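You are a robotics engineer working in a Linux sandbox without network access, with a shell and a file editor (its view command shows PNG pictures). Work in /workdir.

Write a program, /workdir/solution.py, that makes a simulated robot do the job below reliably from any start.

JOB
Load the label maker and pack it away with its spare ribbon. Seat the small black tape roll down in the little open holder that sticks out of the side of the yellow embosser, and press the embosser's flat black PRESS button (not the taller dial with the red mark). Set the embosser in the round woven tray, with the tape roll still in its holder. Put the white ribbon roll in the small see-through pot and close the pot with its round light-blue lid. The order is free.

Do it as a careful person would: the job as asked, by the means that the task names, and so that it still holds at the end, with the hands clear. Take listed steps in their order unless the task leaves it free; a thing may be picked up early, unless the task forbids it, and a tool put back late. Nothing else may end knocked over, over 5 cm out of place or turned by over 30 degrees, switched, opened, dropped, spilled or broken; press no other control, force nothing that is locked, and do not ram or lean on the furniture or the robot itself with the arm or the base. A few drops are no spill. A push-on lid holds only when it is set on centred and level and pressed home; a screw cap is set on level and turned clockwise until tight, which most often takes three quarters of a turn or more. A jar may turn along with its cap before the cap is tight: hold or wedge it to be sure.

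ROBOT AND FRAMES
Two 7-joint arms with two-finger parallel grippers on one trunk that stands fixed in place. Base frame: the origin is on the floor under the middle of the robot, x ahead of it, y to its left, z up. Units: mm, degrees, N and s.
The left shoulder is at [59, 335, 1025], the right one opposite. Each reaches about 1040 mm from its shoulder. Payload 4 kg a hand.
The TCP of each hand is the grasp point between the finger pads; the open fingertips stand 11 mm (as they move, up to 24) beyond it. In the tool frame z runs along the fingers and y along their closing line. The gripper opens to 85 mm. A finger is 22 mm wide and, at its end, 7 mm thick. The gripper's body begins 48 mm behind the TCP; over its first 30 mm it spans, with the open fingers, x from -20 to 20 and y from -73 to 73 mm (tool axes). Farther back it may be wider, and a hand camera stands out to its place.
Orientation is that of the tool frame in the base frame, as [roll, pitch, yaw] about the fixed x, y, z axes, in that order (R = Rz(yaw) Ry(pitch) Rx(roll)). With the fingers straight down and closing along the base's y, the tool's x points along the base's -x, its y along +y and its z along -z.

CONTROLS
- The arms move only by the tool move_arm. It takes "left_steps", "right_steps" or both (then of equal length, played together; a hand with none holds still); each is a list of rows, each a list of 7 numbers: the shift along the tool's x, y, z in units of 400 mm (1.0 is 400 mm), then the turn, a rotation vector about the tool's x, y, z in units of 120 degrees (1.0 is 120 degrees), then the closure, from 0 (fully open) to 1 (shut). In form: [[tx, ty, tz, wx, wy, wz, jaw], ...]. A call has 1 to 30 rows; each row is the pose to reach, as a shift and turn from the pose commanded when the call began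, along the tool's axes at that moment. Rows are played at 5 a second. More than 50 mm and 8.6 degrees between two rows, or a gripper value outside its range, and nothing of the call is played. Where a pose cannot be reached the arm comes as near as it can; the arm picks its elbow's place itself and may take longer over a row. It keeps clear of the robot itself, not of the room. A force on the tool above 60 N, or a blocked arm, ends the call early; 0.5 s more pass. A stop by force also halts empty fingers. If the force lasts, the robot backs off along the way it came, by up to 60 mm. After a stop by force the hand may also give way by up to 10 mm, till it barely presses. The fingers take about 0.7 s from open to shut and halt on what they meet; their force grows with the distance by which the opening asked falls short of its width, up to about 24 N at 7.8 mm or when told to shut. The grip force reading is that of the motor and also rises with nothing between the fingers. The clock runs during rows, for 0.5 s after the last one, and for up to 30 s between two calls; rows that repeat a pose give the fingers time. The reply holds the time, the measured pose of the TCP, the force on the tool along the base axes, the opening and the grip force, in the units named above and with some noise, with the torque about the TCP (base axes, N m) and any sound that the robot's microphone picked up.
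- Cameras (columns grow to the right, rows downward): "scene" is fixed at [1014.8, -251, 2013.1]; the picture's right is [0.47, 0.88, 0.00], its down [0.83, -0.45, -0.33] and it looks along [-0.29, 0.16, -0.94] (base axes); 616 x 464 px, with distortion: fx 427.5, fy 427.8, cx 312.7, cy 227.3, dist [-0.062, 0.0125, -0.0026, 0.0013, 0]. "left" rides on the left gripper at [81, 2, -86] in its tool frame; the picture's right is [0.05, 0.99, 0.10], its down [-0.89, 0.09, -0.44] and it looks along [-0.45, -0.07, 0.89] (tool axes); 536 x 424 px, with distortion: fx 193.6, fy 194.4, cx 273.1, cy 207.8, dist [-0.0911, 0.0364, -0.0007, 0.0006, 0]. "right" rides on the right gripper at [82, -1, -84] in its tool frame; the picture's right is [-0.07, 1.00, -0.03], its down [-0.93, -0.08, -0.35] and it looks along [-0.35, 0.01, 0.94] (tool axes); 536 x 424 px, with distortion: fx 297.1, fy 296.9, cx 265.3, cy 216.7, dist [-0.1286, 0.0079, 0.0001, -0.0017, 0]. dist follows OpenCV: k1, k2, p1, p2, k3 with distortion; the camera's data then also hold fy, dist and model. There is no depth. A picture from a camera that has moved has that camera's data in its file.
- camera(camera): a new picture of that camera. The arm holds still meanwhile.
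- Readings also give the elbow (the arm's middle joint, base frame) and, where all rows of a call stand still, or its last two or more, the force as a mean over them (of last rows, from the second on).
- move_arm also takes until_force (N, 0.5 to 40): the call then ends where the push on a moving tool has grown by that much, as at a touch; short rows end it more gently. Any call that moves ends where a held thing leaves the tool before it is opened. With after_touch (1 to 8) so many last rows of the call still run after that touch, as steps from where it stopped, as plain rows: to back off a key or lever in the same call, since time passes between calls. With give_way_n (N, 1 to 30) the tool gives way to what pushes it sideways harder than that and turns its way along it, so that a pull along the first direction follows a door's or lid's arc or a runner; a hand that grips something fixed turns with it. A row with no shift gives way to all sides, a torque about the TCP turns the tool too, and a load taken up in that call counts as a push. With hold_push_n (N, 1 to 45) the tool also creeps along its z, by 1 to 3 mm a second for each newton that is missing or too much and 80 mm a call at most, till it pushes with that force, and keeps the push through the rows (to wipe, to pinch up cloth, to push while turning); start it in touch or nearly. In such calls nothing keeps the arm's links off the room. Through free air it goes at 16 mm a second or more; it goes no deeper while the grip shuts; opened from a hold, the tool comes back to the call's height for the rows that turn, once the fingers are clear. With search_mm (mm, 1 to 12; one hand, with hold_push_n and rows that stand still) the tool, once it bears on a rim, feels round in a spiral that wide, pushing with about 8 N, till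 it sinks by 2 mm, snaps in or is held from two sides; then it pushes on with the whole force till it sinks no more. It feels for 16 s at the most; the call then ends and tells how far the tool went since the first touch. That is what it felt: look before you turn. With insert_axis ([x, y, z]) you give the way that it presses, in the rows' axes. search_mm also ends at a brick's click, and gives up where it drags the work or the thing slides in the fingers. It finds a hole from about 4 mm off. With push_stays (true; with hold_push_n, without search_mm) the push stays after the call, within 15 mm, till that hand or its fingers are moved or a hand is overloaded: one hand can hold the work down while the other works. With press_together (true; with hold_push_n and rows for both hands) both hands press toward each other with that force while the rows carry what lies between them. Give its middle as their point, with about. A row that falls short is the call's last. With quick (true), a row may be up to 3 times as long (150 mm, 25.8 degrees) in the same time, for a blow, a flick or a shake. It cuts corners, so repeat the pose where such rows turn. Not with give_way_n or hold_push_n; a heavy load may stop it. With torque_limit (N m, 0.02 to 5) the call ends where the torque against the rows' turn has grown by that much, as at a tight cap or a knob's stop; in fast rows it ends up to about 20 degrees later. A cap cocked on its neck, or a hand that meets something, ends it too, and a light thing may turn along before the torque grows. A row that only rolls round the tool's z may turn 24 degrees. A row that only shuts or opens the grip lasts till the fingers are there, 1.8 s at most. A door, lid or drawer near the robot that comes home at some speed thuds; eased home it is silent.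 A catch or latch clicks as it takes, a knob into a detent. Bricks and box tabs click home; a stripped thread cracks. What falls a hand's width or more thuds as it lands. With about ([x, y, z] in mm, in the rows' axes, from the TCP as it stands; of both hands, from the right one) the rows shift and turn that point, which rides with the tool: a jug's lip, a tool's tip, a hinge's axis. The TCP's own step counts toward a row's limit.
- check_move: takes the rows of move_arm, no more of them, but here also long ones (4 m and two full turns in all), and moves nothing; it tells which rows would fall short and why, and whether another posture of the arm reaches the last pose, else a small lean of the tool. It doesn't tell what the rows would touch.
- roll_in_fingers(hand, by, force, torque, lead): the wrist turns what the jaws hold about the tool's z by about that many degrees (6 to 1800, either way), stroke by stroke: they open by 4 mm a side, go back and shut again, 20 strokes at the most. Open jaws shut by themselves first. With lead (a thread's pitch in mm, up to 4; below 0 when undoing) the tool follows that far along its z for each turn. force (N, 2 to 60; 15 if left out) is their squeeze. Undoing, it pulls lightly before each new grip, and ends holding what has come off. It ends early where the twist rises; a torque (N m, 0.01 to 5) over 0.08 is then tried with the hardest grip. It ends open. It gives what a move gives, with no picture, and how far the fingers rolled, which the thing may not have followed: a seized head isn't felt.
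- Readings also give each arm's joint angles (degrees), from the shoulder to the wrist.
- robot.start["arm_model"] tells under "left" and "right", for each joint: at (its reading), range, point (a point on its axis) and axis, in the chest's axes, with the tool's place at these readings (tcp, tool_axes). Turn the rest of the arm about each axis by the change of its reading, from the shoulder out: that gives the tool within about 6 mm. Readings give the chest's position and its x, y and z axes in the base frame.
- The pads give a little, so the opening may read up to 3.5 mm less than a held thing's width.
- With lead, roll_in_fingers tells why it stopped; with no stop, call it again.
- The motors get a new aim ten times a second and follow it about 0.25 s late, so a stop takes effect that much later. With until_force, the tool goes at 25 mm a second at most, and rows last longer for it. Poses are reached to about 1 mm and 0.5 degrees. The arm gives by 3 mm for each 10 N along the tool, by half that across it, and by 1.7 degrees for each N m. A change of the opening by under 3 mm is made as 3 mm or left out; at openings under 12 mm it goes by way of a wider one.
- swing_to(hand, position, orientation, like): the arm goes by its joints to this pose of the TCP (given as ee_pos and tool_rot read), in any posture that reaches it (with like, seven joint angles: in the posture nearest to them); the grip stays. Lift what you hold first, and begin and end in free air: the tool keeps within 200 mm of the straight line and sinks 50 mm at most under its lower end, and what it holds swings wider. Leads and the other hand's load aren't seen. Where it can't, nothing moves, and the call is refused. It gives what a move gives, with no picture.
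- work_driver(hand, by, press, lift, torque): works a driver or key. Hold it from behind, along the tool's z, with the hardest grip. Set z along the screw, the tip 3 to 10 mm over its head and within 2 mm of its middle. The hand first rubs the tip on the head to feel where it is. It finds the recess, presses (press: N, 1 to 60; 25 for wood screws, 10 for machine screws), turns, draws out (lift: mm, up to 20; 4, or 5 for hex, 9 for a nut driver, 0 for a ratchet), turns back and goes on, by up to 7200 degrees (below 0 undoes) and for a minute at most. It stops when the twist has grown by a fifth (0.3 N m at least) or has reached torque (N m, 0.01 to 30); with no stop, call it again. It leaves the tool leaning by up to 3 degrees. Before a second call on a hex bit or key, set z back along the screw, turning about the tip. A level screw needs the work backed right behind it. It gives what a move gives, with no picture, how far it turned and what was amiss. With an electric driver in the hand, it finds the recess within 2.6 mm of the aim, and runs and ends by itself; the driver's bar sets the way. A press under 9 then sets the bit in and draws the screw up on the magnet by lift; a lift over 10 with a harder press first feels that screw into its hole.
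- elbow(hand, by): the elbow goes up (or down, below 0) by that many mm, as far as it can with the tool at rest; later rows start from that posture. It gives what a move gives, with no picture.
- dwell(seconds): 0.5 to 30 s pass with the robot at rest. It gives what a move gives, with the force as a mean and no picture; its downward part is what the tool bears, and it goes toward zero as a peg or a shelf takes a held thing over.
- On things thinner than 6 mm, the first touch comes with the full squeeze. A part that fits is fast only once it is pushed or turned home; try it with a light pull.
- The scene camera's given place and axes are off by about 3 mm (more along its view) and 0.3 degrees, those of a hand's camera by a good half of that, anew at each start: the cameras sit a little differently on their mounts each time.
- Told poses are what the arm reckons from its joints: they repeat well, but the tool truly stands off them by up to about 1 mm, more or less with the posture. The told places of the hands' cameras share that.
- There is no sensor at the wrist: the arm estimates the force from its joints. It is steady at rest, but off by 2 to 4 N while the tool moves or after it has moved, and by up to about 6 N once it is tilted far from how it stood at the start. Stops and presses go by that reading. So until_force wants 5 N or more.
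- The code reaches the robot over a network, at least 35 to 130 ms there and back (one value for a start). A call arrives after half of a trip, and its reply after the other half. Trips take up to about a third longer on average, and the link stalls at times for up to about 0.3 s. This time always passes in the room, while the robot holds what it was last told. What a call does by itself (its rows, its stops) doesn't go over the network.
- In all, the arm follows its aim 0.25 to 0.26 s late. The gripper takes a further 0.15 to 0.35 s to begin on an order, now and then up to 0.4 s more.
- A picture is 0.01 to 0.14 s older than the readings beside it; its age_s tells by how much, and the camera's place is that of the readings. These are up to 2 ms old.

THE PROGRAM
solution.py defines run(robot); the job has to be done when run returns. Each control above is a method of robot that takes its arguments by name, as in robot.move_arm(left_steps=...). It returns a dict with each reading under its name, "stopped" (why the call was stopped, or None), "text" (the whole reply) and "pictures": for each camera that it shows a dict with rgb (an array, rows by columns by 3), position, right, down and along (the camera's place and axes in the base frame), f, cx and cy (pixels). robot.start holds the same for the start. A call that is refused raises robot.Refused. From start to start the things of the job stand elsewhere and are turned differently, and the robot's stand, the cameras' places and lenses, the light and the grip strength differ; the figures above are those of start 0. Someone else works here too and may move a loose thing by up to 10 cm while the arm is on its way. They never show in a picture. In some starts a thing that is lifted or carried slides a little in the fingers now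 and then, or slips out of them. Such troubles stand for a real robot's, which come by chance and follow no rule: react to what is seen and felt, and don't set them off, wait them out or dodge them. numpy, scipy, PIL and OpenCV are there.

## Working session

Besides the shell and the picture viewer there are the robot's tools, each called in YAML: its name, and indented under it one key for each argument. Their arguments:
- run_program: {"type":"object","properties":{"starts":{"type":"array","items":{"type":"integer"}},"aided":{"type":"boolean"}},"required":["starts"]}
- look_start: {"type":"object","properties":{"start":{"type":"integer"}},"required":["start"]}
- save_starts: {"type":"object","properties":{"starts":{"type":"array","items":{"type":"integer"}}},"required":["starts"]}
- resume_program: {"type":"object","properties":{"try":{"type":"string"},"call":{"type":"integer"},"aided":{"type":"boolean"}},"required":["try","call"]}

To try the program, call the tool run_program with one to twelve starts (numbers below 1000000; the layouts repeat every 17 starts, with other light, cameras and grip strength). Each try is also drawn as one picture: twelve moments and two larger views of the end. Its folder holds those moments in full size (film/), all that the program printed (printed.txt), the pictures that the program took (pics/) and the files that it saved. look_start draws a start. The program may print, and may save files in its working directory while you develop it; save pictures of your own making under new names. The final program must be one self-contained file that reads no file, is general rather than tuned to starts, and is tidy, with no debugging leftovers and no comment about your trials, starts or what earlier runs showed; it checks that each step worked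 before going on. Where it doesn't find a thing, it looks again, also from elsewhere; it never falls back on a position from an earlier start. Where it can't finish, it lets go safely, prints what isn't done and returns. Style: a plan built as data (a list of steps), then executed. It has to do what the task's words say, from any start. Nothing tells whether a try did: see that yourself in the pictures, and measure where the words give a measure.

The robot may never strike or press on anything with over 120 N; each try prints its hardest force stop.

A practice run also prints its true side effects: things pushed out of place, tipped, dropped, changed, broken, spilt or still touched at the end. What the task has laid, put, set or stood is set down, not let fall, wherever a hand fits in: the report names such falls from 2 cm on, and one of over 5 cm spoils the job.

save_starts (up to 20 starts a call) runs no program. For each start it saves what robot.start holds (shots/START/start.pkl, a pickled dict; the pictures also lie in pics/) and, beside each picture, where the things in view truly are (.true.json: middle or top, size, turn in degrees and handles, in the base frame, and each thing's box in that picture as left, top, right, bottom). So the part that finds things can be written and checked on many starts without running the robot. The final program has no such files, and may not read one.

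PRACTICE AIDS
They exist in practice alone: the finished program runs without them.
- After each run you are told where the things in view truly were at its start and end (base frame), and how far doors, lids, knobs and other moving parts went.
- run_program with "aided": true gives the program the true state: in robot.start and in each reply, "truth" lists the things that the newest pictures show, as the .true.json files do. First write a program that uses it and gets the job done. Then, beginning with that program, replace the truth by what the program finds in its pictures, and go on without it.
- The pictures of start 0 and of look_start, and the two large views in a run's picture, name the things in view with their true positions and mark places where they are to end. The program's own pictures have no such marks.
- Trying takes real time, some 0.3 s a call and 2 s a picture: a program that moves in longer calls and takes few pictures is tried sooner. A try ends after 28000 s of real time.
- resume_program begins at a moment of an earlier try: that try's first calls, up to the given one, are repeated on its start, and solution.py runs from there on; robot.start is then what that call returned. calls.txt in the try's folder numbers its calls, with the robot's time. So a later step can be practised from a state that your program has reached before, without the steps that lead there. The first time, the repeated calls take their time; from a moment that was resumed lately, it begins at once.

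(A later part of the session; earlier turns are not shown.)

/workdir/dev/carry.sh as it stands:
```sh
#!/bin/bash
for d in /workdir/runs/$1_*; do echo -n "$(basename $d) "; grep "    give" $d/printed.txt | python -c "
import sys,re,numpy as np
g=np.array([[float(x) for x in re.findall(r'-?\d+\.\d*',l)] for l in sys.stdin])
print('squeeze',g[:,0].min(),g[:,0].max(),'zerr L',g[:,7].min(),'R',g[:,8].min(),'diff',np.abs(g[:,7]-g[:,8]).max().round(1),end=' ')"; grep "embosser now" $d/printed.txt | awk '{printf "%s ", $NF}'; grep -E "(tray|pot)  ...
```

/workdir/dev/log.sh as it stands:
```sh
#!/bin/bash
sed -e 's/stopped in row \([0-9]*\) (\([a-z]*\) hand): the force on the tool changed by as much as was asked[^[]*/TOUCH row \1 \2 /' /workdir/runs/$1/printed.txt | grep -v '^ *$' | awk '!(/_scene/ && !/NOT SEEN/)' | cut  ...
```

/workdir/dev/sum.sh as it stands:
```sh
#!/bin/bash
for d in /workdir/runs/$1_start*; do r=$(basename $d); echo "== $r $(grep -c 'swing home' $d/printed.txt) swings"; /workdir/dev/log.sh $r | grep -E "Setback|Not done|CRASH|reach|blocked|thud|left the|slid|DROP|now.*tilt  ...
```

run_program:
  starts: [34,36,37,38,39,40,44,45,47,48,49,50]
  aided: true

```text
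start 34: the program ran to its end; ended at 242 s after 129 calls; force stops 0; side effects: none; picture: runs/036_start34/film.png
truly, at the start (base frame, mm): embossing tape roll middle [639.0, -203.0, 910.0], turned 17.0 degrees; tape embosser tape bay top [825.0, -166.0, 913.0], turned -105.0 degrees; tape embosser press button middle [866.0, -108.0, 953.0], slid to -0.0 (shut 0.0, open 3.0); tape embosser middle [817.0, -118.0, 927.0], turned -105.0 degrees; seagrass tray middle [725.0, -442.0, 928.0], turned -8.0 degrees; ribbon roll middle [641.0, -70.0, 914.0], turned 81.0 degrees; weaning pot middle [815.0, 263.0, 928.0], turned 95.0 degrees
truly, at the end (base frame, mm): embossing tape roll middle [702.0, -503.0, 926.0], turned 149.0 degrees; tape embosser tape bay top [702.0, -502.0, 919.0], turned -111.0 degrees; tape embosser press button middle [749.0, -449.0, 959.0], slid to -0.0 (shut 0.0, open 3.0); tape embosser middle [699.0, -453.0, 933.0], turned -111.0 degrees; seagrass tray middle [724.0, -441.0, 928.0], turned -8.0 degrees; ribbon roll middle [717.0, 215.0, 922.0], turned 120.0 degrees; weaning pot middle [815.0, 263.0, 928.0], turned 95.0 degrees; tape embosser size wheel middle [674.0, -421.0, 966.0], turned to 0.0 degrees (shut 0.0, open 180.0); stained shirt middle [738.0, 490.0, 917.0], turned -92.0 degrees; stain brush middle [722.0, 342.0, 921.0], turned 13.0 degrees; lid middle [688.0, 243.0, 909.0], turned -124.0 degrees
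truly, parts that move: tape embosser press button slides from 0 (shut) to 3 (open) mm: -0 at the start, -0 to 3 on the way, -0 at the end; tape embosser size wheel turns from 0 (shut) to 180 (open) degrees: 0 at the start, 0 to 0 on the way, 0 at the end; sorting island colours bin turns from 0 (shut) to 38 (open) degrees: -0 at the start, -0 to -0 on the way, -0 at the end; sorting island darks bin turns from 0 (shut) to 38 (open) degrees: -0 at the start, -0 to -0 on the way, -0 at the end

start 36: the program ran to its end; ended at 297 s after 171 calls; force stops 0; side effects: none; picture: runs/036_start36/film.png
truly, at the start (base frame, mm): embossing tape roll middle [621.0, -11.0, 913.0], turned 77.0 degrees; tape embosser tape bay top [754.0, -113.0, 916.0], turned -97.0 degrees; tape embosser press button middle [787.0, -51.0, 955.0], slid to -0.0 (shut 0.0, open 3.0); tape embosser middle [740.0, -66.0, 929.0], turned -97.0 degrees; seagrass tray middle [720.0, -344.0, 931.0], turned 151.0 degrees; ribbon roll middle [568.0, 2.0, 917.0], turned -82.0 degrees; weaning pot middle [706.0, 107.0, 931.0], turned -123.0 degrees; tape embosser size wheel middle [708.0, -41.0, 963.0], turned to 0.0 degrees (shut 0.0, open 180.0); lid middle [604.0, 169.0, 912.0], turned -109.0 degrees
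truly, at the end (base frame, mm): embossing tape roll middle [708.0, -403.0, 929.0], turned 136.0 degrees; tape embosser tape bay top [709.0, -403.0, 922.0], turned -100.0 degrees; tape embosser press button middle [746.0, -342.0, 961.0], slid to -0.0 (shut 0.0, open 3.0); tape embosser middle [698.0, -355.0, 935.0], turned -100.0 degrees; seagrass tray middle [720.0, -344.0, 931.0], turned 151.0 degrees; weaning pot middle [705.0, 107.0, 931.0], turned -121.0 degrees; stained shirt middle [688.0, 559.0, 919.0], turned -92.0 degrees; stain brush middle [662.0, 361.0, 924.0], turned 35.0 degrees; tape embosser size wheel middle [667.0, -328.0, 969.0], turned to 0.0 degrees (shut 0.0, open 180.0)
truly, parts that move: tape embosser press button slides from 0 (shut) to 3 (open) mm: -0 at the start, -0 to 3 on the way, -0 at the end; tape embosser size wheel turns from 0 (shut) to 180 (open) degrees: 0 at the start, 0 to 0 on the way, 0 at the end; sorting island colours bin turns from 0 (shut) to 38 (open) degrees: -0 at the start, -0 to -0 on the way, -0 at the end

start 37: the program ran to its end; ended at 328 s after 202 calls; force stops 0; side effects: none; picture: runs/036_start37/film.png
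truly, at the start (base frame, mm): embossing tape roll middle [698.0, 234.0, 907.0], turned -159.0 degrees; tape embosser tape bay top [837.0, 57.0, 910.0], turned -82.0 degrees; tape embosser press button middle [853.0, 126.0, 950.0], slid to -0.0 (shut 0.0, open 3.0); tape embosser middle [811.0, 99.0, 924.0], turned -82.0 degrees; seagrass tray middle [780.0, -171.0, 925.0], turned 110.0 degrees; ribbon roll middle [579.0, 203.0, 911.0], turned 120.0 degrees; weaning pot middle [715.0, 361.0, 925.0], turned -7.0 degrees
truly, at the end (base frame, mm): embossing tape roll middle [767.0, -231.0, 923.0], turned -117.0 degrees; tape embosser tape bay top [769.0, -231.0, 916.0], turned -100.0 degrees; tape embosser press button middle [805.0, -170.0, 956.0], slid to -0.0 (shut 0.0, open 3.0); tape embosser middle [757.0, -183.0, 930.0], turned -100.0 degrees; seagrass tray middle [780.0, -171.0, 925.0], turned 111.0 degrees; ribbon roll middle [715.0, 361.0, 915.0], turned 171.0 degrees; weaning pot middle [716.0, 361.0, 925.0], turned -7.0 degrees; stain brush middle [599.0, 497.0, 918.0], turned 60.0 degrees; stained shirt middle [654.0, 672.0, 914.0], turned -84.0 degrees; lid middle [682.0, 344.0, 933.0], turned -21.0 degrees; worn sock middle [832.0, 526.0, 904.0], its own corners [[791.0, 607.0, 904.0], [800.0, 447.0, 904.0], [869.0, 446.0, 904.0], [860.0, 607.0, 904.0]], 100% lying open
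truly, parts that move: tape embosser press button slides from 0 (shut) to 3 (open) mm: -0 at the start, -0 to 3 on the way, -0 at the end; tape embosser size wheel turns from 0 (shut) to 180 (open) degrees: 0 at the start, 0 to 0 on the way, 0 at the end; sorting island colours bin turns from 0 (shut) to 38 (open) degrees: -0 at the start, -0 to -0 on the way, -0 at the end; sorting island darks bin turns from 0 (shut) to 38 (open) degrees: -0 at the start, -0 to -0 on the way, -0 at the end; sorting island whites bin turns from 0 (shut) to 38 (open) degrees: -0 at the start, -0 to -0 on the way, -0 at the end

start 38: the program ran to its end; ended at 300 s after 180 calls; force stops 0; side effects: tape roll tipped; picture: runs/036_start38/film.png
truly, at the start (base frame, mm): embossing tape roll middle [588.0, -125.0, 906.0], turned 180.0 degrees; tape embosser tape bay top [812.0, -107.0, 909.0], turned -89.0 degrees; tape embosser press button middle [836.0, -41.0, 949.0], slid to -0.0 (shut 0.0, open 3.0); tape embosser middle [791.0, -63.0, 923.0], turned -89.0 degrees; seagrass tray middle [733.0, -300.0, 924.0], turned -94.0 degrees; ribbon roll middle [618.0, 145.0, 910.0], turned 138.0 degrees; weaning pot middle [718.0, 97.0, 924.0], turned 19.0 degrees; lid middle [645.0, 271.0, 905.0], turned -48.0 degrees; stain brush middle [610.0, 397.0, 917.0], turned 20.0 degrees; tape embosser size wheel middle [756.0, -42.0, 956.0], turned to 0.0 degrees (shut 0.0, open 180.0)
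truly, at the end (base frame, mm): embossing tape roll middle [719.0, -359.0, 922.0], turned -134.0 degrees; tape embosser tape bay top [720.0, -360.0, 915.0], turned -101.0 degrees; tape embosser press button middle [757.0, -300.0, 955.0], slid to -0.0 (shut 0.0, open 3.0); tape embosser middle [709.0, -313.0, 929.0], turned -101.0 degrees; seagrass tray middle [732.0, -300.0, 924.0], turned -93.0 degrees; weaning pot middle [717.0, 97.0, 924.0], turned 20.0 degrees; stain brush middle [610.0, 397.0, 917.0], turned 20.0 degrees; stained shirt middle [637.0, 602.0, 913.0], turned -85.0 degrees; tape embosser size wheel middle [679.0, -285.0, 962.0], turned to 0.0 degrees (shut 0.0, open 180.0); worn sock middle [809.0, 471.0, 903.0], its own corners [[771.0, 553.0, 903.0], [774.0, 393.0, 903.0], [843.0, 390.0, 903.0], [840.0, 550.0, 903.0]], 100% lying open; worn sock middle [799.0, 661.0, 903.0], its own corners [[768.0, 745.0, 903.0], [757.0, 585.0, 903.0], [826.0, 577.0, 903.0], [836.0, 737.0, 903.0]], 100% lying open
truly, parts that move: tape embosser press button slides from 0 (shut) to 3 (open) mm: -0 at the start, -0 to 3 on the way, -0 at the end; tape embosser size wheel turns from 0 (shut) to 180 (open) degrees: 0 at the start, 0 to 0 on the way, 0 at the end; sorting island colours bin turns from 0 (shut) to 38 (open) degrees: -0 at the start, -0 to -0 on the way, -0 at the end; sorting island darks bin turns from 0 (shut) to 38 (open) degrees: -0 at the start, -0 to -0 on the way, -0 at the end

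start 39: the program ran to its end; ended at 314 s after 178 calls; force stops 0; side effects: none; picture: runs/036_start39/film.png
truly, at the start (base frame, mm): embossing tape roll middle [643.0, 202.0, 912.0], turned 101.0 degrees; tape embosser tape bay top [729.0, 125.0, 915.0], turned 100.0 degrees; tape embosser press button middle [717.0, 55.0, 954.0], slid to -0.0 (shut 0.0, open 3.0); tape embosser middle [757.0, 84.0, 928.0], turned 100.0 degrees; seagrass tray middle [731.0, -263.0, 930.0], turned -120.0 degrees; ribbon roll middle [619.0, 110.0, 916.0], turned 141.0 degrees; weaning pot middle [737.0, 233.0, 929.0], turned -17.0 degrees; lid middle [644.0, 377.0, 911.0], turned -127.0 degrees
truly, at the end (base frame, mm): embossing tape roll middle [692.0, -193.0, 928.0], turned 131.0 degrees; tape embosser tape bay top [692.0, -195.0, 921.0], turned 100.0 degrees; tape embosser press button middle [679.0, -264.0, 960.0], slid to -0.0 (shut 0.0, open 3.0); tape embosser middle [720.0, -236.0, 934.0], turned 100.0 degrees; seagrass tray middle [731.0, -263.0, 930.0], turned -120.0 degrees; stained shirt middle [713.0, 633.0, 918.0], turned -86.0 degrees; stain brush middle [733.0, 439.0, 923.0], turned -23.0 degrees; lid middle [735.0, 233.0, 952.0], turned -109.0 degrees; tape embosser size wheel middle [758.0, -251.0, 968.0], turned to 0.0 degrees (shut 0.0, open 180.0)
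truly, parts that move: tape embosser press button slides from 0 (shut) to 3 (open) mm: -0 at the start, -0 to 3 on the way, -0 at the end; tape embosser size wheel turns from 0 (shut) to 180 (open) degrees: 0 at the start, 0 to 0 on the way, 0 at the end; sorting island colours bin turns from 0 (shut) to 38 (open) degrees: -0 at the start, -0 to -0 on the way, -0 at the end; sorting island darks bin turns from 0 (shut) to 38 (open) degrees: -0 at the start, -0 to -0 on the way, -0 at the end; sorting island whites bin turns from 0 (shut) to 38 (open) degrees: -0 at the start, -0 to -0 on the way, -0 at the end

start 40: the program ran to its end; ended at 333 s after 200 calls; force stops 0; side effects: tape roll tipped; picture: runs/036_start40/film.png
truly, at the start (base frame, mm): embossing tape roll middle [539.0, 76.0, 912.0], turned 148.0 degrees; tape embosser tape bay top [716.0, 61.0, 915.0], turned 88.0 degrees; tape embosser press button middle [689.0, -4.0, 955.0], slid to -0.0 (shut 0.0, open 3.0); tape embosser middle [735.0, 16.0, 929.0], turned 88.0 degrees; seagrass tray middle [713.0, -256.0, 930.0], turned -104.0 degrees; ribbon roll middle [575.0, 163.0, 916.0], turned 97.0 degrees; weaning pot middle [719.0, 277.0, 930.0], turned 4.0 degrees; lid middle [568.0, 251.0, 911.0], turned -98.0 degrees; stain brush middle [647.0, 382.0, 923.0], turned 17.0 degrees
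truly, at the end (base frame, mm): embossing tape roll middle [679.0, -193.0, 928.0], turned -97.0 degrees; tape embosser tape bay top [679.0, -195.0, 921.0], turned 89.0 degrees; tape embosser press button middle [653.0, -260.0, 961.0], slid to -0.0 (shut 0.0, open 3.0); tape embosser middle [698.0, -240.0, 935.0], turned 89.0 degrees; seagrass tray middle [713.0, -254.0, 930.0], turned -103.0 degrees; weaning pot middle [721.0, 272.0, 930.0], turned 7.0 degrees; stained shirt middle [612.0, 559.0, 919.0], turned -96.0 degrees; stain brush middle [647.0, 382.0, 923.0], turned 17.0 degrees; worn sock middle [783.0, 596.0, 910.0], its own corners [[754.0, 681.0, 909.0], [740.0, 522.0, 909.0], [808.0, 511.0, 909.0], [822.0, 671.0, 909.0]], 100% lying open; lid middle [721.0, 272.0, 953.0], turned -131.0 degrees; tape embosser size wheel middle [733.0, -262.0, 968.0], turned to 0.0 degrees (shut 0.0, open 180.0); worn sock middle [790.0, 406.0, 910.0], its own corners [[753.0, 489.0, 909.0], [753.0, 328.0, 909.0], [822.0, 324.0, 909.0], [822.0, 485.0, 909.0]], 100% lying open
truly, parts that move: tape embosser press button slides from 0 (shut) to 3 (open) mm: -0 at the start, -0 to 3 on the way, -0 at the end; tape embosser size wheel turns from 0 (shut) to 180 (open) degrees: 0 at the start, 0 to 0 on the way, 0 at the end; sorting island whites bin turns from 0 (shut) to 38 (open) degrees: -0 at the start, -0 to -0 on the way, -0 at the end; sorting island darks bin turns from 0 (shut) to 38 (open) degrees: -0 at the start, -0 to -0 on the way, -0 at the end; sorting island colours bin turns from 0 (shut) to 38 (open) degrees: -0 at the start, -0 to -0 on the way, -0 at the end

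start 44: the program ran to its end; ended at 324 s after 186 calls; force stops 0; side effects: none; picture: runs/036_start44/film.png
truly, at the start (base frame, mm): embossing tape roll middle [592.0, 98.0, 906.0], turned -38.0 degrees; tape embosser tape bay top [815.0, 42.0, 909.0], turned -88.0 degrees; tape embosser press button middle [838.0, 109.0, 948.0], slid to -0.0 (shut 0.0, open 3.0); tape embosser middle [794.0, 86.0, 922.0], turned -88.0 degrees; seagrass tray middle [779.0, -288.0, 924.0], turned -80.0 degrees; ribbon roll middle [611.0, 27.0, 910.0], turned -44.0 degrees; weaning pot middle [636.0, 221.0, 924.0], turned 23.0 degrees; lid middle [593.0, 344.0, 905.0], turned -51.0 degrees
truly, at the end (base frame, mm): embossing tape roll middle [759.0, -351.0, 922.0], turned 113.0 degrees; tape embosser tape bay top [758.0, -349.0, 915.0], turned -110.0 degrees; tape embosser press button middle [804.0, -296.0, 954.0], slid to -0.0 (shut 0.0, open 3.0); tape embosser middle [754.0, -301.0, 928.0], turned -110.0 degrees; seagrass tray middle [779.0, -288.0, 924.0], turned -80.0 degrees; ribbon roll middle [641.0, 221.0, 914.0], turned -100.0 degrees; weaning pot middle [636.0, 221.0, 924.0], turned 24.0 degrees; stained shirt middle [643.0, 598.0, 912.0], turned -83.0 degrees; stain brush middle [670.0, 427.0, 917.0], turned 18.0 degrees; lid middle [586.0, 307.0, 905.0], turned -136.0 degrees; tape embosser size wheel middle [728.0, -269.0, 962.0], turned to 0.0 degrees (shut 0.0, open 180.0); worn sock middle [804.0, 644.0, 903.0], its own corners [[770.0, 727.0, 903.0], [766.0, 566.0, 903.0], [835.0, 561.0, 903.0], [838.0, 721.0, 903.0]], 100% lying open; worn sock middle [824.0, 455.0, 903.0], its own corners [[782.0, 535.0, 903.0], [792.0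, 374.0, 903.0], [861.0, 375.0, 903.0], [850.0, 535.0, 903.0]], 100% lying open
truly, parts that move: tape embosser press button slides from 0 (shut) to 3 (open) mm: -0 at the start, -0 to 3 on the way, -0 at the end; tape embosser size wheel turns from 0 (shut) to 180 (open) degrees: 0 at the start, 0 to 0 on the way, 0 at the end; sorting island whites bin turns from 0 (shut) to 38 (open) degrees: -0 at the start, -0 to -0 on the way, -0 at the end; sorting island darks bin turns from 0 (shut) to 38 (open) degrees: -0 at the start, -0 to -0 on the way, -0 at the end; sorting island colours bin turns from 0 (shut) to 38 (open) degrees: -0 at the start, -0 to -0 on the way, -0 at the end

start 45: the program ran to its end; ended at 346 s after 197 calls; force stops 0; side effects: tape roll tipped; seagrass tray was pushed out of place; picture: runs/036_start45/film.png
truly, at the start (base frame, mm): embossing tape roll middle [793.0, 2.0, 900.0], turned 180.0 degrees; tape embosser tape bay top [825.0, -153.0, 903.0], turned -95.0 degrees; tape embosser press button middle [857.0, -90.0, 942.0], slid to -0.0 (shut 0.0, open 3.0); tape embosser middle [810.0, -107.0, 916.0], turned -95.0 degrees; seagrass tray middle [776.0, -356.0, 918.0], turned -82.0 degrees; ribbon roll middle [655.0, 107.0, 904.0], turned -134.0 degrees; weaning pot middle [763.0, 115.0, 917.0], turned -65.0 degrees; lid middle [634.0, 181.0, 899.0], turned -68.0 degrees; stain brush middle [732.0, 377.0, 911.0], turned 17.0 degrees; tape embosser size wheel middle [777.0, -82.0, 950.0], turned to 0.0 degrees (shut 0.0, open 180.0)
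truly, at the end (base frame, mm): embossing tape roll middle [905.0, -503.0, 916.0], turned -155.0 degrees; tape embosser tape bay top [905.0, -502.0, 909.0], turned -40.0 degrees; tape embosser press button middle [870.0, -441.0, 948.0], slid to -0.0 (shut 0.0, open 3.0); tape embosser middle [858.0, -489.0, 922.0], turned -40.0 degrees; seagrass tray middle [859.0, -462.0, 918.0], turned -18.0 degrees; stained shirt middle [714.0, 536.0, 906.0], turned -96.0 degrees; stain brush middle [732.0, 377.0, 911.0], turned 17.0 degrees; tape embosser size wheel middle [819.0, -502.0, 956.0], turned to 0.0 degrees (shut 0.0, open 180.0)
truly, parts that move: tape embosser press button slides from 0 (shut) to 3 (open) mm: -0 at the start, -0 to 3 on the way, -0 at the end; tape embosser size wheel turns from 0 (shut) to 180 (open) degrees: 0 at the start, 0 to 0 on the way, 0 at the end; sorting island colours bin turns from 0 (shut) to 38 (open) degrees: -0 at the start, -0 to -0 on the way, -0 at the end; sorting island darks bin turns from 0 (shut) to 38 (open) degrees: -0 at the start, -0 to -0 on the way, -0 at the end

start 47: the program ran to its end; ended at 303 s after 189 calls; force stops 0; side effects: tape roll tipped; tape roll was dropped, not set down; embossing tape roll was let fall 8 cm into its place; picture: runs/036_start47/film.png
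truly, at the start (base frame, mm): embossing tape roll middle [681.0, -57.0, 903.0], turned 36.0 degrees; tape embosser tape bay top [653.0, 150.0, 906.0], turned 97.0 degrees; tape embosser press button middle [636.0, 82.0, 946.0], slid to -0.0 (shut 0.0, open 3.0); tape embosser middle [678.0, 108.0, 920.0], turned 97.0 degrees; seagrass tray middle [714.0, -282.0, 921.0], turned -176.0 degrees; ribbon roll middle [604.0, -110.0, 907.0], turned -93.0 degrees; weaning pot middle [751.0, 348.0, 921.0], turned 163.0 degrees; stain brush middle [642.0, 408.0, 914.0], turned 17.0 degrees; lid middle [687.0, 243.0, 902.0], turned -78.0 degrees; tape embosser size wheel middle [715.0, 91.0, 953.0], turned to 0.0 degrees (shut 0.0, open 180.0); stained shirt middle [665.0, 580.0, 910.0], turned -93.0 degrees
truly, at the end (base frame, mm): embossing tape roll middle [649.0, -118.0, 913.0], turned 11.0 degrees; tape embosser tape bay top [667.0, -222.0, 912.0], turned 100.0 degrees; tape embosser press button middle [654.0, -291.0, 952.0], slid to -0.0 (shut 0.0, open 3.0); tape embosser middle [694.0, -263.0, 926.0], turned 100.0 degrees; seagrass tray middle [712.0, -280.0, 921.0], turned -175.0 degrees; ribbon roll middle [669.0, 248.0, 917.0], turned -64.0 degrees; weaning pot middle [751.0, 348.0, 921.0], turned 163.0 degrees; stain brush middle [642.0, 408.0, 914.0], turned 17.0 degrees; stained shirt middle [665.0, 580.0, 910.0], turned -93.0 degrees; tape embosser size wheel middle [732.0, -278.0, 959.0], turned to 0.0 degrees (shut 0.0, open 180.0); lid middle [688.0, 243.0, 902.0], turned -78.0 degrees
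truly, parts that move: tape embosser press button slides from 0 (shut) to 3 (open) mm: -0 at the start, -0 to -0 on the way, -0 at the end; tape embosser size wheel turns from 0 (shut) to 180 (open) degrees: 0 at the start, 0 to 0 on the way, 0 at the end; sorting island colours bin turns from 0 (shut) to 38 (open) degrees: -0 at the start, -0 to -0 on the way, -0 at the end; sorting island darks bin turns from 0 (shut) to 38 (open) degrees: -0 at the start, -0 to -0 on the way, -0 at the end

start 48: the program ran to its end; ended at 333 s after 212 calls; force stops 0; side effects: tape roll tipped; tape roll was dropped, not set down; embossing tape roll was let fall 8 cm into its place; picture: runs/036_start48/film.png
truly, at the start (base frame, mm): embossing tape roll middle [568.0, 194.0, 905.0], turned 79.0 degrees; tape embosser tape bay top [679.0, 49.0, 908.0], turned 94.0 degrees; tape embosser press button middle [658.0, -19.0, 948.0], slid to -0.0 (shut 0.0, open 3.0); tape embosser middle [702.0, 6.0, 922.0], turned 94.0 degrees; seagrass tray middle [710.0, -263.0, 923.0], turned -102.0 degrees; ribbon roll middle [602.0, -102.0, 909.0], turned -66.0 degrees; weaning pot middle [710.0, 249.0, 923.0], turned -98.0 degrees; lid middle [592.0, 302.0, 904.0], turned -55.0 degrees; stain brush middle [666.0, 377.0, 916.0], turned 18.0 degrees
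truly, at the end (base frame, mm): embossing tape roll middle [612.0, 71.0, 915.0], turned 53.0 degrees; tape embosser tape bay top [670.0, -190.0, 914.0], turned 100.0 degrees; tape embosser press button middle [656.0, -259.0, 954.0], slid to -0.0 (shut 0.0, open 3.0); tape embosser middle [697.0, -231.0, 928.0], turned 100.0 degrees; seagrass tray middle [710.0, -263.0, 923.0], turned -102.0 degrees; weaning pot middle [709.0, 248.0, 923.0], turned -99.0 degrees; stained shirt middle [653.0, 531.0, 912.0], turned -94.0 degrees; stain brush middle [666.0, 377.0, 916.0], turned 17.0 degrees; lid middle [709.0, 248.0, 945.0], turned -99.0 degrees; tape embosser size wheel middle [735.0, -246.0, 961.0], turned to 0.0 degrees (shut 0.0, open 180.0); worn sock middle [816.0, 598.0, 902.0], its own corners [[786.0, 683.0, 902.0], [773.0, 523.0, 902.0], [841.0, 513.0, 902.0], [854.0, 673.0, 902.0]], 100% lying open
truly, parts that move: tape embosser press button slides from 0 (shut) to 3 (open) mm: -0 at the start, -0 to -0 on the way, -0 at the end; tape embosser size wheel turns from 0 (shut) to 180 (open) degrees: 0 at the start, 0 to 0 on the way, 0 at the end; sorting island colours bin turns from 0 (shut) to 38 (open) degrees: -0 at the start, -0 to -0 on the way, -0 at the end; sorting island darks bin turns from 0 (shut) to 38 (open) degrees: -0 at the start, -0 to -0 on the way, -0 at the end; sorting island whites bin turns from 0 (shut) to 38 (open) degrees: -0 at the start, -0 to -0 on the way, -0 at the end

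start 49: the program ran to its end; ended at 347 s after 217 calls; force stops 0; side effects: tape roll tipped; tape roll on the floor; tape roll was dropped, not set down; embossing tape roll was let fall 99 cm into its place; picture: runs/036_start49/film.png
truly, at the start (base frame, mm): embossing tape roll middle [728.0, 144.0, 913.0], turned 89.0 degrees; tape embosser tape bay top [835.0, -34.0, 916.0], turned -86.0 degrees; tape embosser press button middle [855.0, 34.0, 956.0], slid to -0.0 (shut 0.0, open 3.0); tape embosser middle [812.0, 9.0, 930.0], turned -86.0 degrees; seagrass tray middle [779.0, -277.0, 931.0], turned 174.0 degrees; ribbon roll middle [627.0, -86.0, 917.0], turned 72.0 degrees; weaning pot middle [635.0, 43.0, 931.0], turned 165.0 degrees; lid middle [597.0, 287.0, 912.0], turned -121.0 degrees; stain brush middle [594.0, 392.0, 924.0], turned 36.0 degrees; tape embosser size wheel middle [776.0, 28.0, 963.0], turned to 0.0 degrees (shut 0.0, open 180.0)
truly, at the end (base frame, mm): embossing tape roll middle [719.0, -848.0, 13.0], turned 80.0 degrees; tape embosser tape bay top [768.0, -336.0, 922.0], turned -101.0 degrees; tape embosser press button middle [805.0, -276.0, 962.0], slid to -0.0 (shut 0.0, open 3.0); tape embosser middle [757.0, -289.0, 936.0], turned -101.0 degrees; seagrass tray middle [780.0, -276.0, 931.0], turned 174.0 degrees; ribbon roll middle [605.0, 10.0, 925.0], turned 129.0 degrees; weaning pot middle [636.0, 44.0, 931.0], turned 165.0 degrees; stain brush middle [594.0, 392.0, 924.0], turned 36.0 degrees; stained shirt middle [644.0, 602.0, 920.0], turned -86.0 degrees; lid middle [597.0, 287.0, 912.0], turned -121.0 degrees; tape embosser size wheel middle [726.0, -261.0, 969.0], turned to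 0.0 degrees (shut 0.0, open 180.0); worn sock middle [817.0, 450.0, 910.0], its own corners [[779.0, 532.0, 910.0], [781.0, 371.0, 910.0], [850.0, 368.0, 910.0], [848.0, 529.0, 910.0]], 100% lying open; worn sock middle [807.0, 640.0, 910.0], its own corners [[777.0, 724.0, 910.0], [765.0, 564.0, 910.0], [834.0, 555.0, 910.0], [845.0, 715.0, 910.0]], 100% lying open
truly, parts that move: tape embosser press button slides from 0 (shut) to 3 (open) mm: -0 at the start, -0 to -0 on the way, -0 at the end; tape embosser size wheel turns from 0 (shut) to 180 (open) degrees: 0 at the start, 0 to 0 on the way, 0 at the end; sorting island colours bin turns from 0 (shut) to 38 (open) degrees: -0 at the start, -0 to -0 on the way, -0 at the end; sorting island darks bin turns from 0 (shut) to 38 (open) degrees: -0 at the start, -0 to -0 on the way, -0 at the end

start 50: the program ran to its end; ended at 332 s after 188 calls; force stops 0; side effects: none; picture: runs/036_start50/film.png
truly, at the start (base frame, mm): embossing tape roll middle [636.0, 39.0, 911.0], turned -146.0 degrees; tape embosser tape bay top [875.0, 34.0, 914.0], turned -85.0 degrees; tape embosser press button middle [893.0, 102.0, 953.0], slid to -0.0 (shut 0.0, open 3.0); tape embosser middle [850.0, 77.0, 927.0], turned -85.0 degrees; seagrass tray middle [737.0, -281.0, 929.0], turned -69.0 degrees; ribbon roll middle [668.0, 242.0, 915.0], turned 49.0 degrees; weaning pot middle [657.0, 152.0, 928.0], turned 98.0 degrees; lid middle [670.0, 364.0, 910.0], turned -70.0 degrees
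truly, at the end (base frame, mm): embossing tape roll middle [725.0, -341.0, 927.0], turned -65.0 degrees; tape embosser tape bay top [725.0, -339.0, 920.0], turned -100.0 degrees; tape embosser press button middle [760.0, -279.0, 959.0], slid to -0.0 (shut 0.0, open 3.0); tape embosser middle [712.0, -292.0, 933.0], turned -100.0 degrees; seagrass tray middle [737.0, -281.0, 929.0], turned -69.0 degrees; weaning pot middle [657.0, 153.0, 928.0], turned 100.0 degrees; stained shirt middle [664.0, 623.0, 917.0], turned -89.0 degrees; stain brush middle [710.0, 468.0, 922.0], turned 32.0 degrees; tape embosser size wheel middle [682.0, -265.0, 967.0], turned to 0.0 degrees (shut 0.0, open 180.0)
truly, parts that move: tape embosser press button slides from 0 (shut) to 3 (open) mm: -0 at the start, -0 to 3 on the way, -0 at the end; tape embosser size wheel turns from 0 (shut) to 180 (open) degrees: 0 at the start, 0 to 0 on the way, 0 at the end; sorting island colours bin turns from 0 (shut) to 38 (open) degrees: -0 at the start, -0 to -0 on the way, -0 at the end
```

```bash
cd /workdir && dev/sum.sh 036 | grep -v -E "thud|is not in the fingers"; dev/carry.sh 036
```

```text
== 036_start34 2 swings
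Setback: the embosser seems to have been moved
DROP tape 3 13
DROP ribbon 8 11
      ~ ribbon now [717. 215. 902.] (was [641. -70. 904.]) tilt 31
Setback: the ribbon is not where it was
Setback: the ribbon is not where it was
Setback: the ribbon is not where it was
Not done: the ribbon roll lies in the pot
Not done: the pot is closed with its lid
== 036_start36 2 swings
DROP tape 2 14
DROP ribbon 2 5
DROP lid 3 4
== 036_start37 2 swings
DROP tape 0 17
DROP ribbon 5 6
DROP lid 11 21
      ~ lid now [682. 344. 890.] (was [640. 418. 901.]) tilt 58
Setback: the lid is nowhere to be seen
Setback: the lid is nowhere to be seen
Setback: the lid is nowhere to be seen
Not done: the pot is closed with its lid
== 036_start38 2 swings
DROP tape 4 17
      ~ tape now [636. -93. 900.] (was [ 588. -125.  900.]) tilt 180
Setback: the tape seems to have been moved
      ~ tape now [ 713. -423.  998.] (was [636. -93. 900.]) tilt 179
      ~ tape now [ 719. -360.  936.] (was [ 713. -423.  998.]) tilt 180
DROP ribbon 2 7
DROP lid 1 6
== 036_start39 2 swings
DROP tape 22 24
DROP ribbon 3 6
DROP lid 3 4
== 036_start40 2 swings
DROP tape 3 19
      ~ tape now [554.  43. 906.] (was [539.  76. 906.]) tilt 180
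      ~ tape now [ 673. -135. 1004.] (was [554.  43. 906.]) tilt 179
      ~ tape now [ 679. -194.  943.] (was [ 673. -135. 1004.]) tilt 179
DROP ribbon 4 8
DROP lid 7 10
Setback: the lid didn't go over the pot's rim
== 036_start44 2 swings
Setback: the tape seems to have been moved
DROP tape 8 16
DROP ribbon 3 8
DROP lid 4 16
Setback: the lid is not where it was
Setback: the lid is not where it was
Setback: the lid is not where it was
Not done: the pot is closed with its lid
== 036_start45 2 swings
DROP tape 5 15
Setback: the tape seems to have been moved
      ~ embosser now [ 844.4 -535.2  924. ] (was [ 756.1 -344.9  900. ]) tilt 17
      ~ tray now [ 861. -519.  888.] (was [ 776. -356.  894.]) tilt 17
Setback: the tape has shifted in the fingers
      ~ tape now [ 721. -106.  894.] (was [ 723. -487. 1033.]) tilt 180
      ~ tape now [ 801. -435.  989.] (was [ 721. -106.  894.]) tilt 180
      ~ tape now [ 905. -503.  930.] (was [ 801. -435.  989.]) tilt 180
DROP ribbon 0 4
DROP lid 1 3
== 036_start47 2 swings
DROP tape 16 26
      ~ tape now [ 649. -118.  891.] (was [681. -57. 897.]) tilt 90
Setback: the tape is nowhere to be seen
Setback: the tape is nowhere to be seen
Setback: the tape is nowhere to be seen
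DROP ribbon 10 14
Setback: the ribbon is not where it was
Setback: the ribbon is not where it was
Setback: the ribbon is not where it was
Not done: the tape roll sits in its holder
Not done: the PRESS button has been pressed
Not done: the ribbon roll lies in the pot
Not done: the pot is closed with its lid
== 036_start48 2 swings
DROP tape 6 18
      ~ tape now [612.  71. 897.] (was [568. 194. 899.]) tilt 90
Setback: the tape is nowhere to be seen
Setback: the tape is nowhere to be seen
Setback: the tape is nowhere to be seen
DROP ribbon 9 11
DROP lid 5 15
Not done: the tape roll sits in its holder
Not done: the PRESS button has been pressed
== 036_start49 2 swings
Setback: the embosser seems to have been moved
DROP tape 16 17
      ~ tape now [ 719. -848.    7.] (was [728. 144. 907.]) tilt 180
Setback: the tape is nowhere to be seen
Setback: the tape is nowhere to be seen
Setback: the tape is nowhere to be seen
DROP ribbon 3 6
      ~ ribbon now [605.  10. 903.] (was [627. -86. 907.]) tilt 90
Setback: the ribbon is nowhere to be seen
Setback: the ribbon is not where it was
Setback: the ribbon is nowhere to be seen
Not done: the tape roll sits in its holder
Not done: the PRESS button has been pressed
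Not done: the ribbon roll lies in the pot
Not done: the pot is closed with its lid
== 036_start50 2 swings
DROP tape 1 13
DROP ribbon 3 5
DROP lid 2 17
    #148 t267.7 stopped in row 1 (left hand): the held thing left the tool; the commanded pose is now the measured one [] [([665.8, 344.4, 1029.1], [1.5, 0.3, 0.6], 35.2)]
Setback: stopped in row 1 (left hand): the held thing left the tool; the commanded pose is now the measured one
036_start34 squeeze 12.4 12.8 zerr L -6.1 R -1.0 diff 5.4 0 1 
036_start36 squeeze 12.8 13.2 zerr L -3.6 R -1.6 diff 2.4 2 
036_start37 squeeze 11.5 11.8 zerr L -3.5 R -1.2 diff 2.3 3 
036_start38 squeeze 12.4 12.7 zerr L -5.4 R -0.9 diff 4.5 1 
036_start39 squeeze 11.9 12.1 zerr L -3.7 R -4.5 diff 2.2 2 
036_start40 squeeze 11.7 11.8 zerr L -2.1 R -4.2 diff 2.5 2  pot now [724. 270. 906.] (was [719. 277. 906.])  
036_start44 squeeze 11.8 12.0 zerr L -2.6 R -4.8 diff 2.2 4 
036_start45 squeeze 11.9 12.3 zerr L -4.9 R -1.4 diff 3.5 1 17 0  tray now [ 861. -519.  888.] (was [ 776. -356.  894.])   tray now [ 859. -462.  894.] (was [ 861. -519.  888.])  
036_start47 squeeze 12.0 12.3 zerr L -2.2 R -4.7 diff 2.9 3 0 
036_start48 squeeze 12.9 13.2 zerr L -3.2 R -3.3 diff 2.2 3 
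036_start49 squeeze 12.9 13.1 zerr L -3.6 R -4.5 diff 1.7 0 4 
036_start50 squeeze 12.0 12.2 zerr L -4.9 R -1.4 diff 3.5 3 
```

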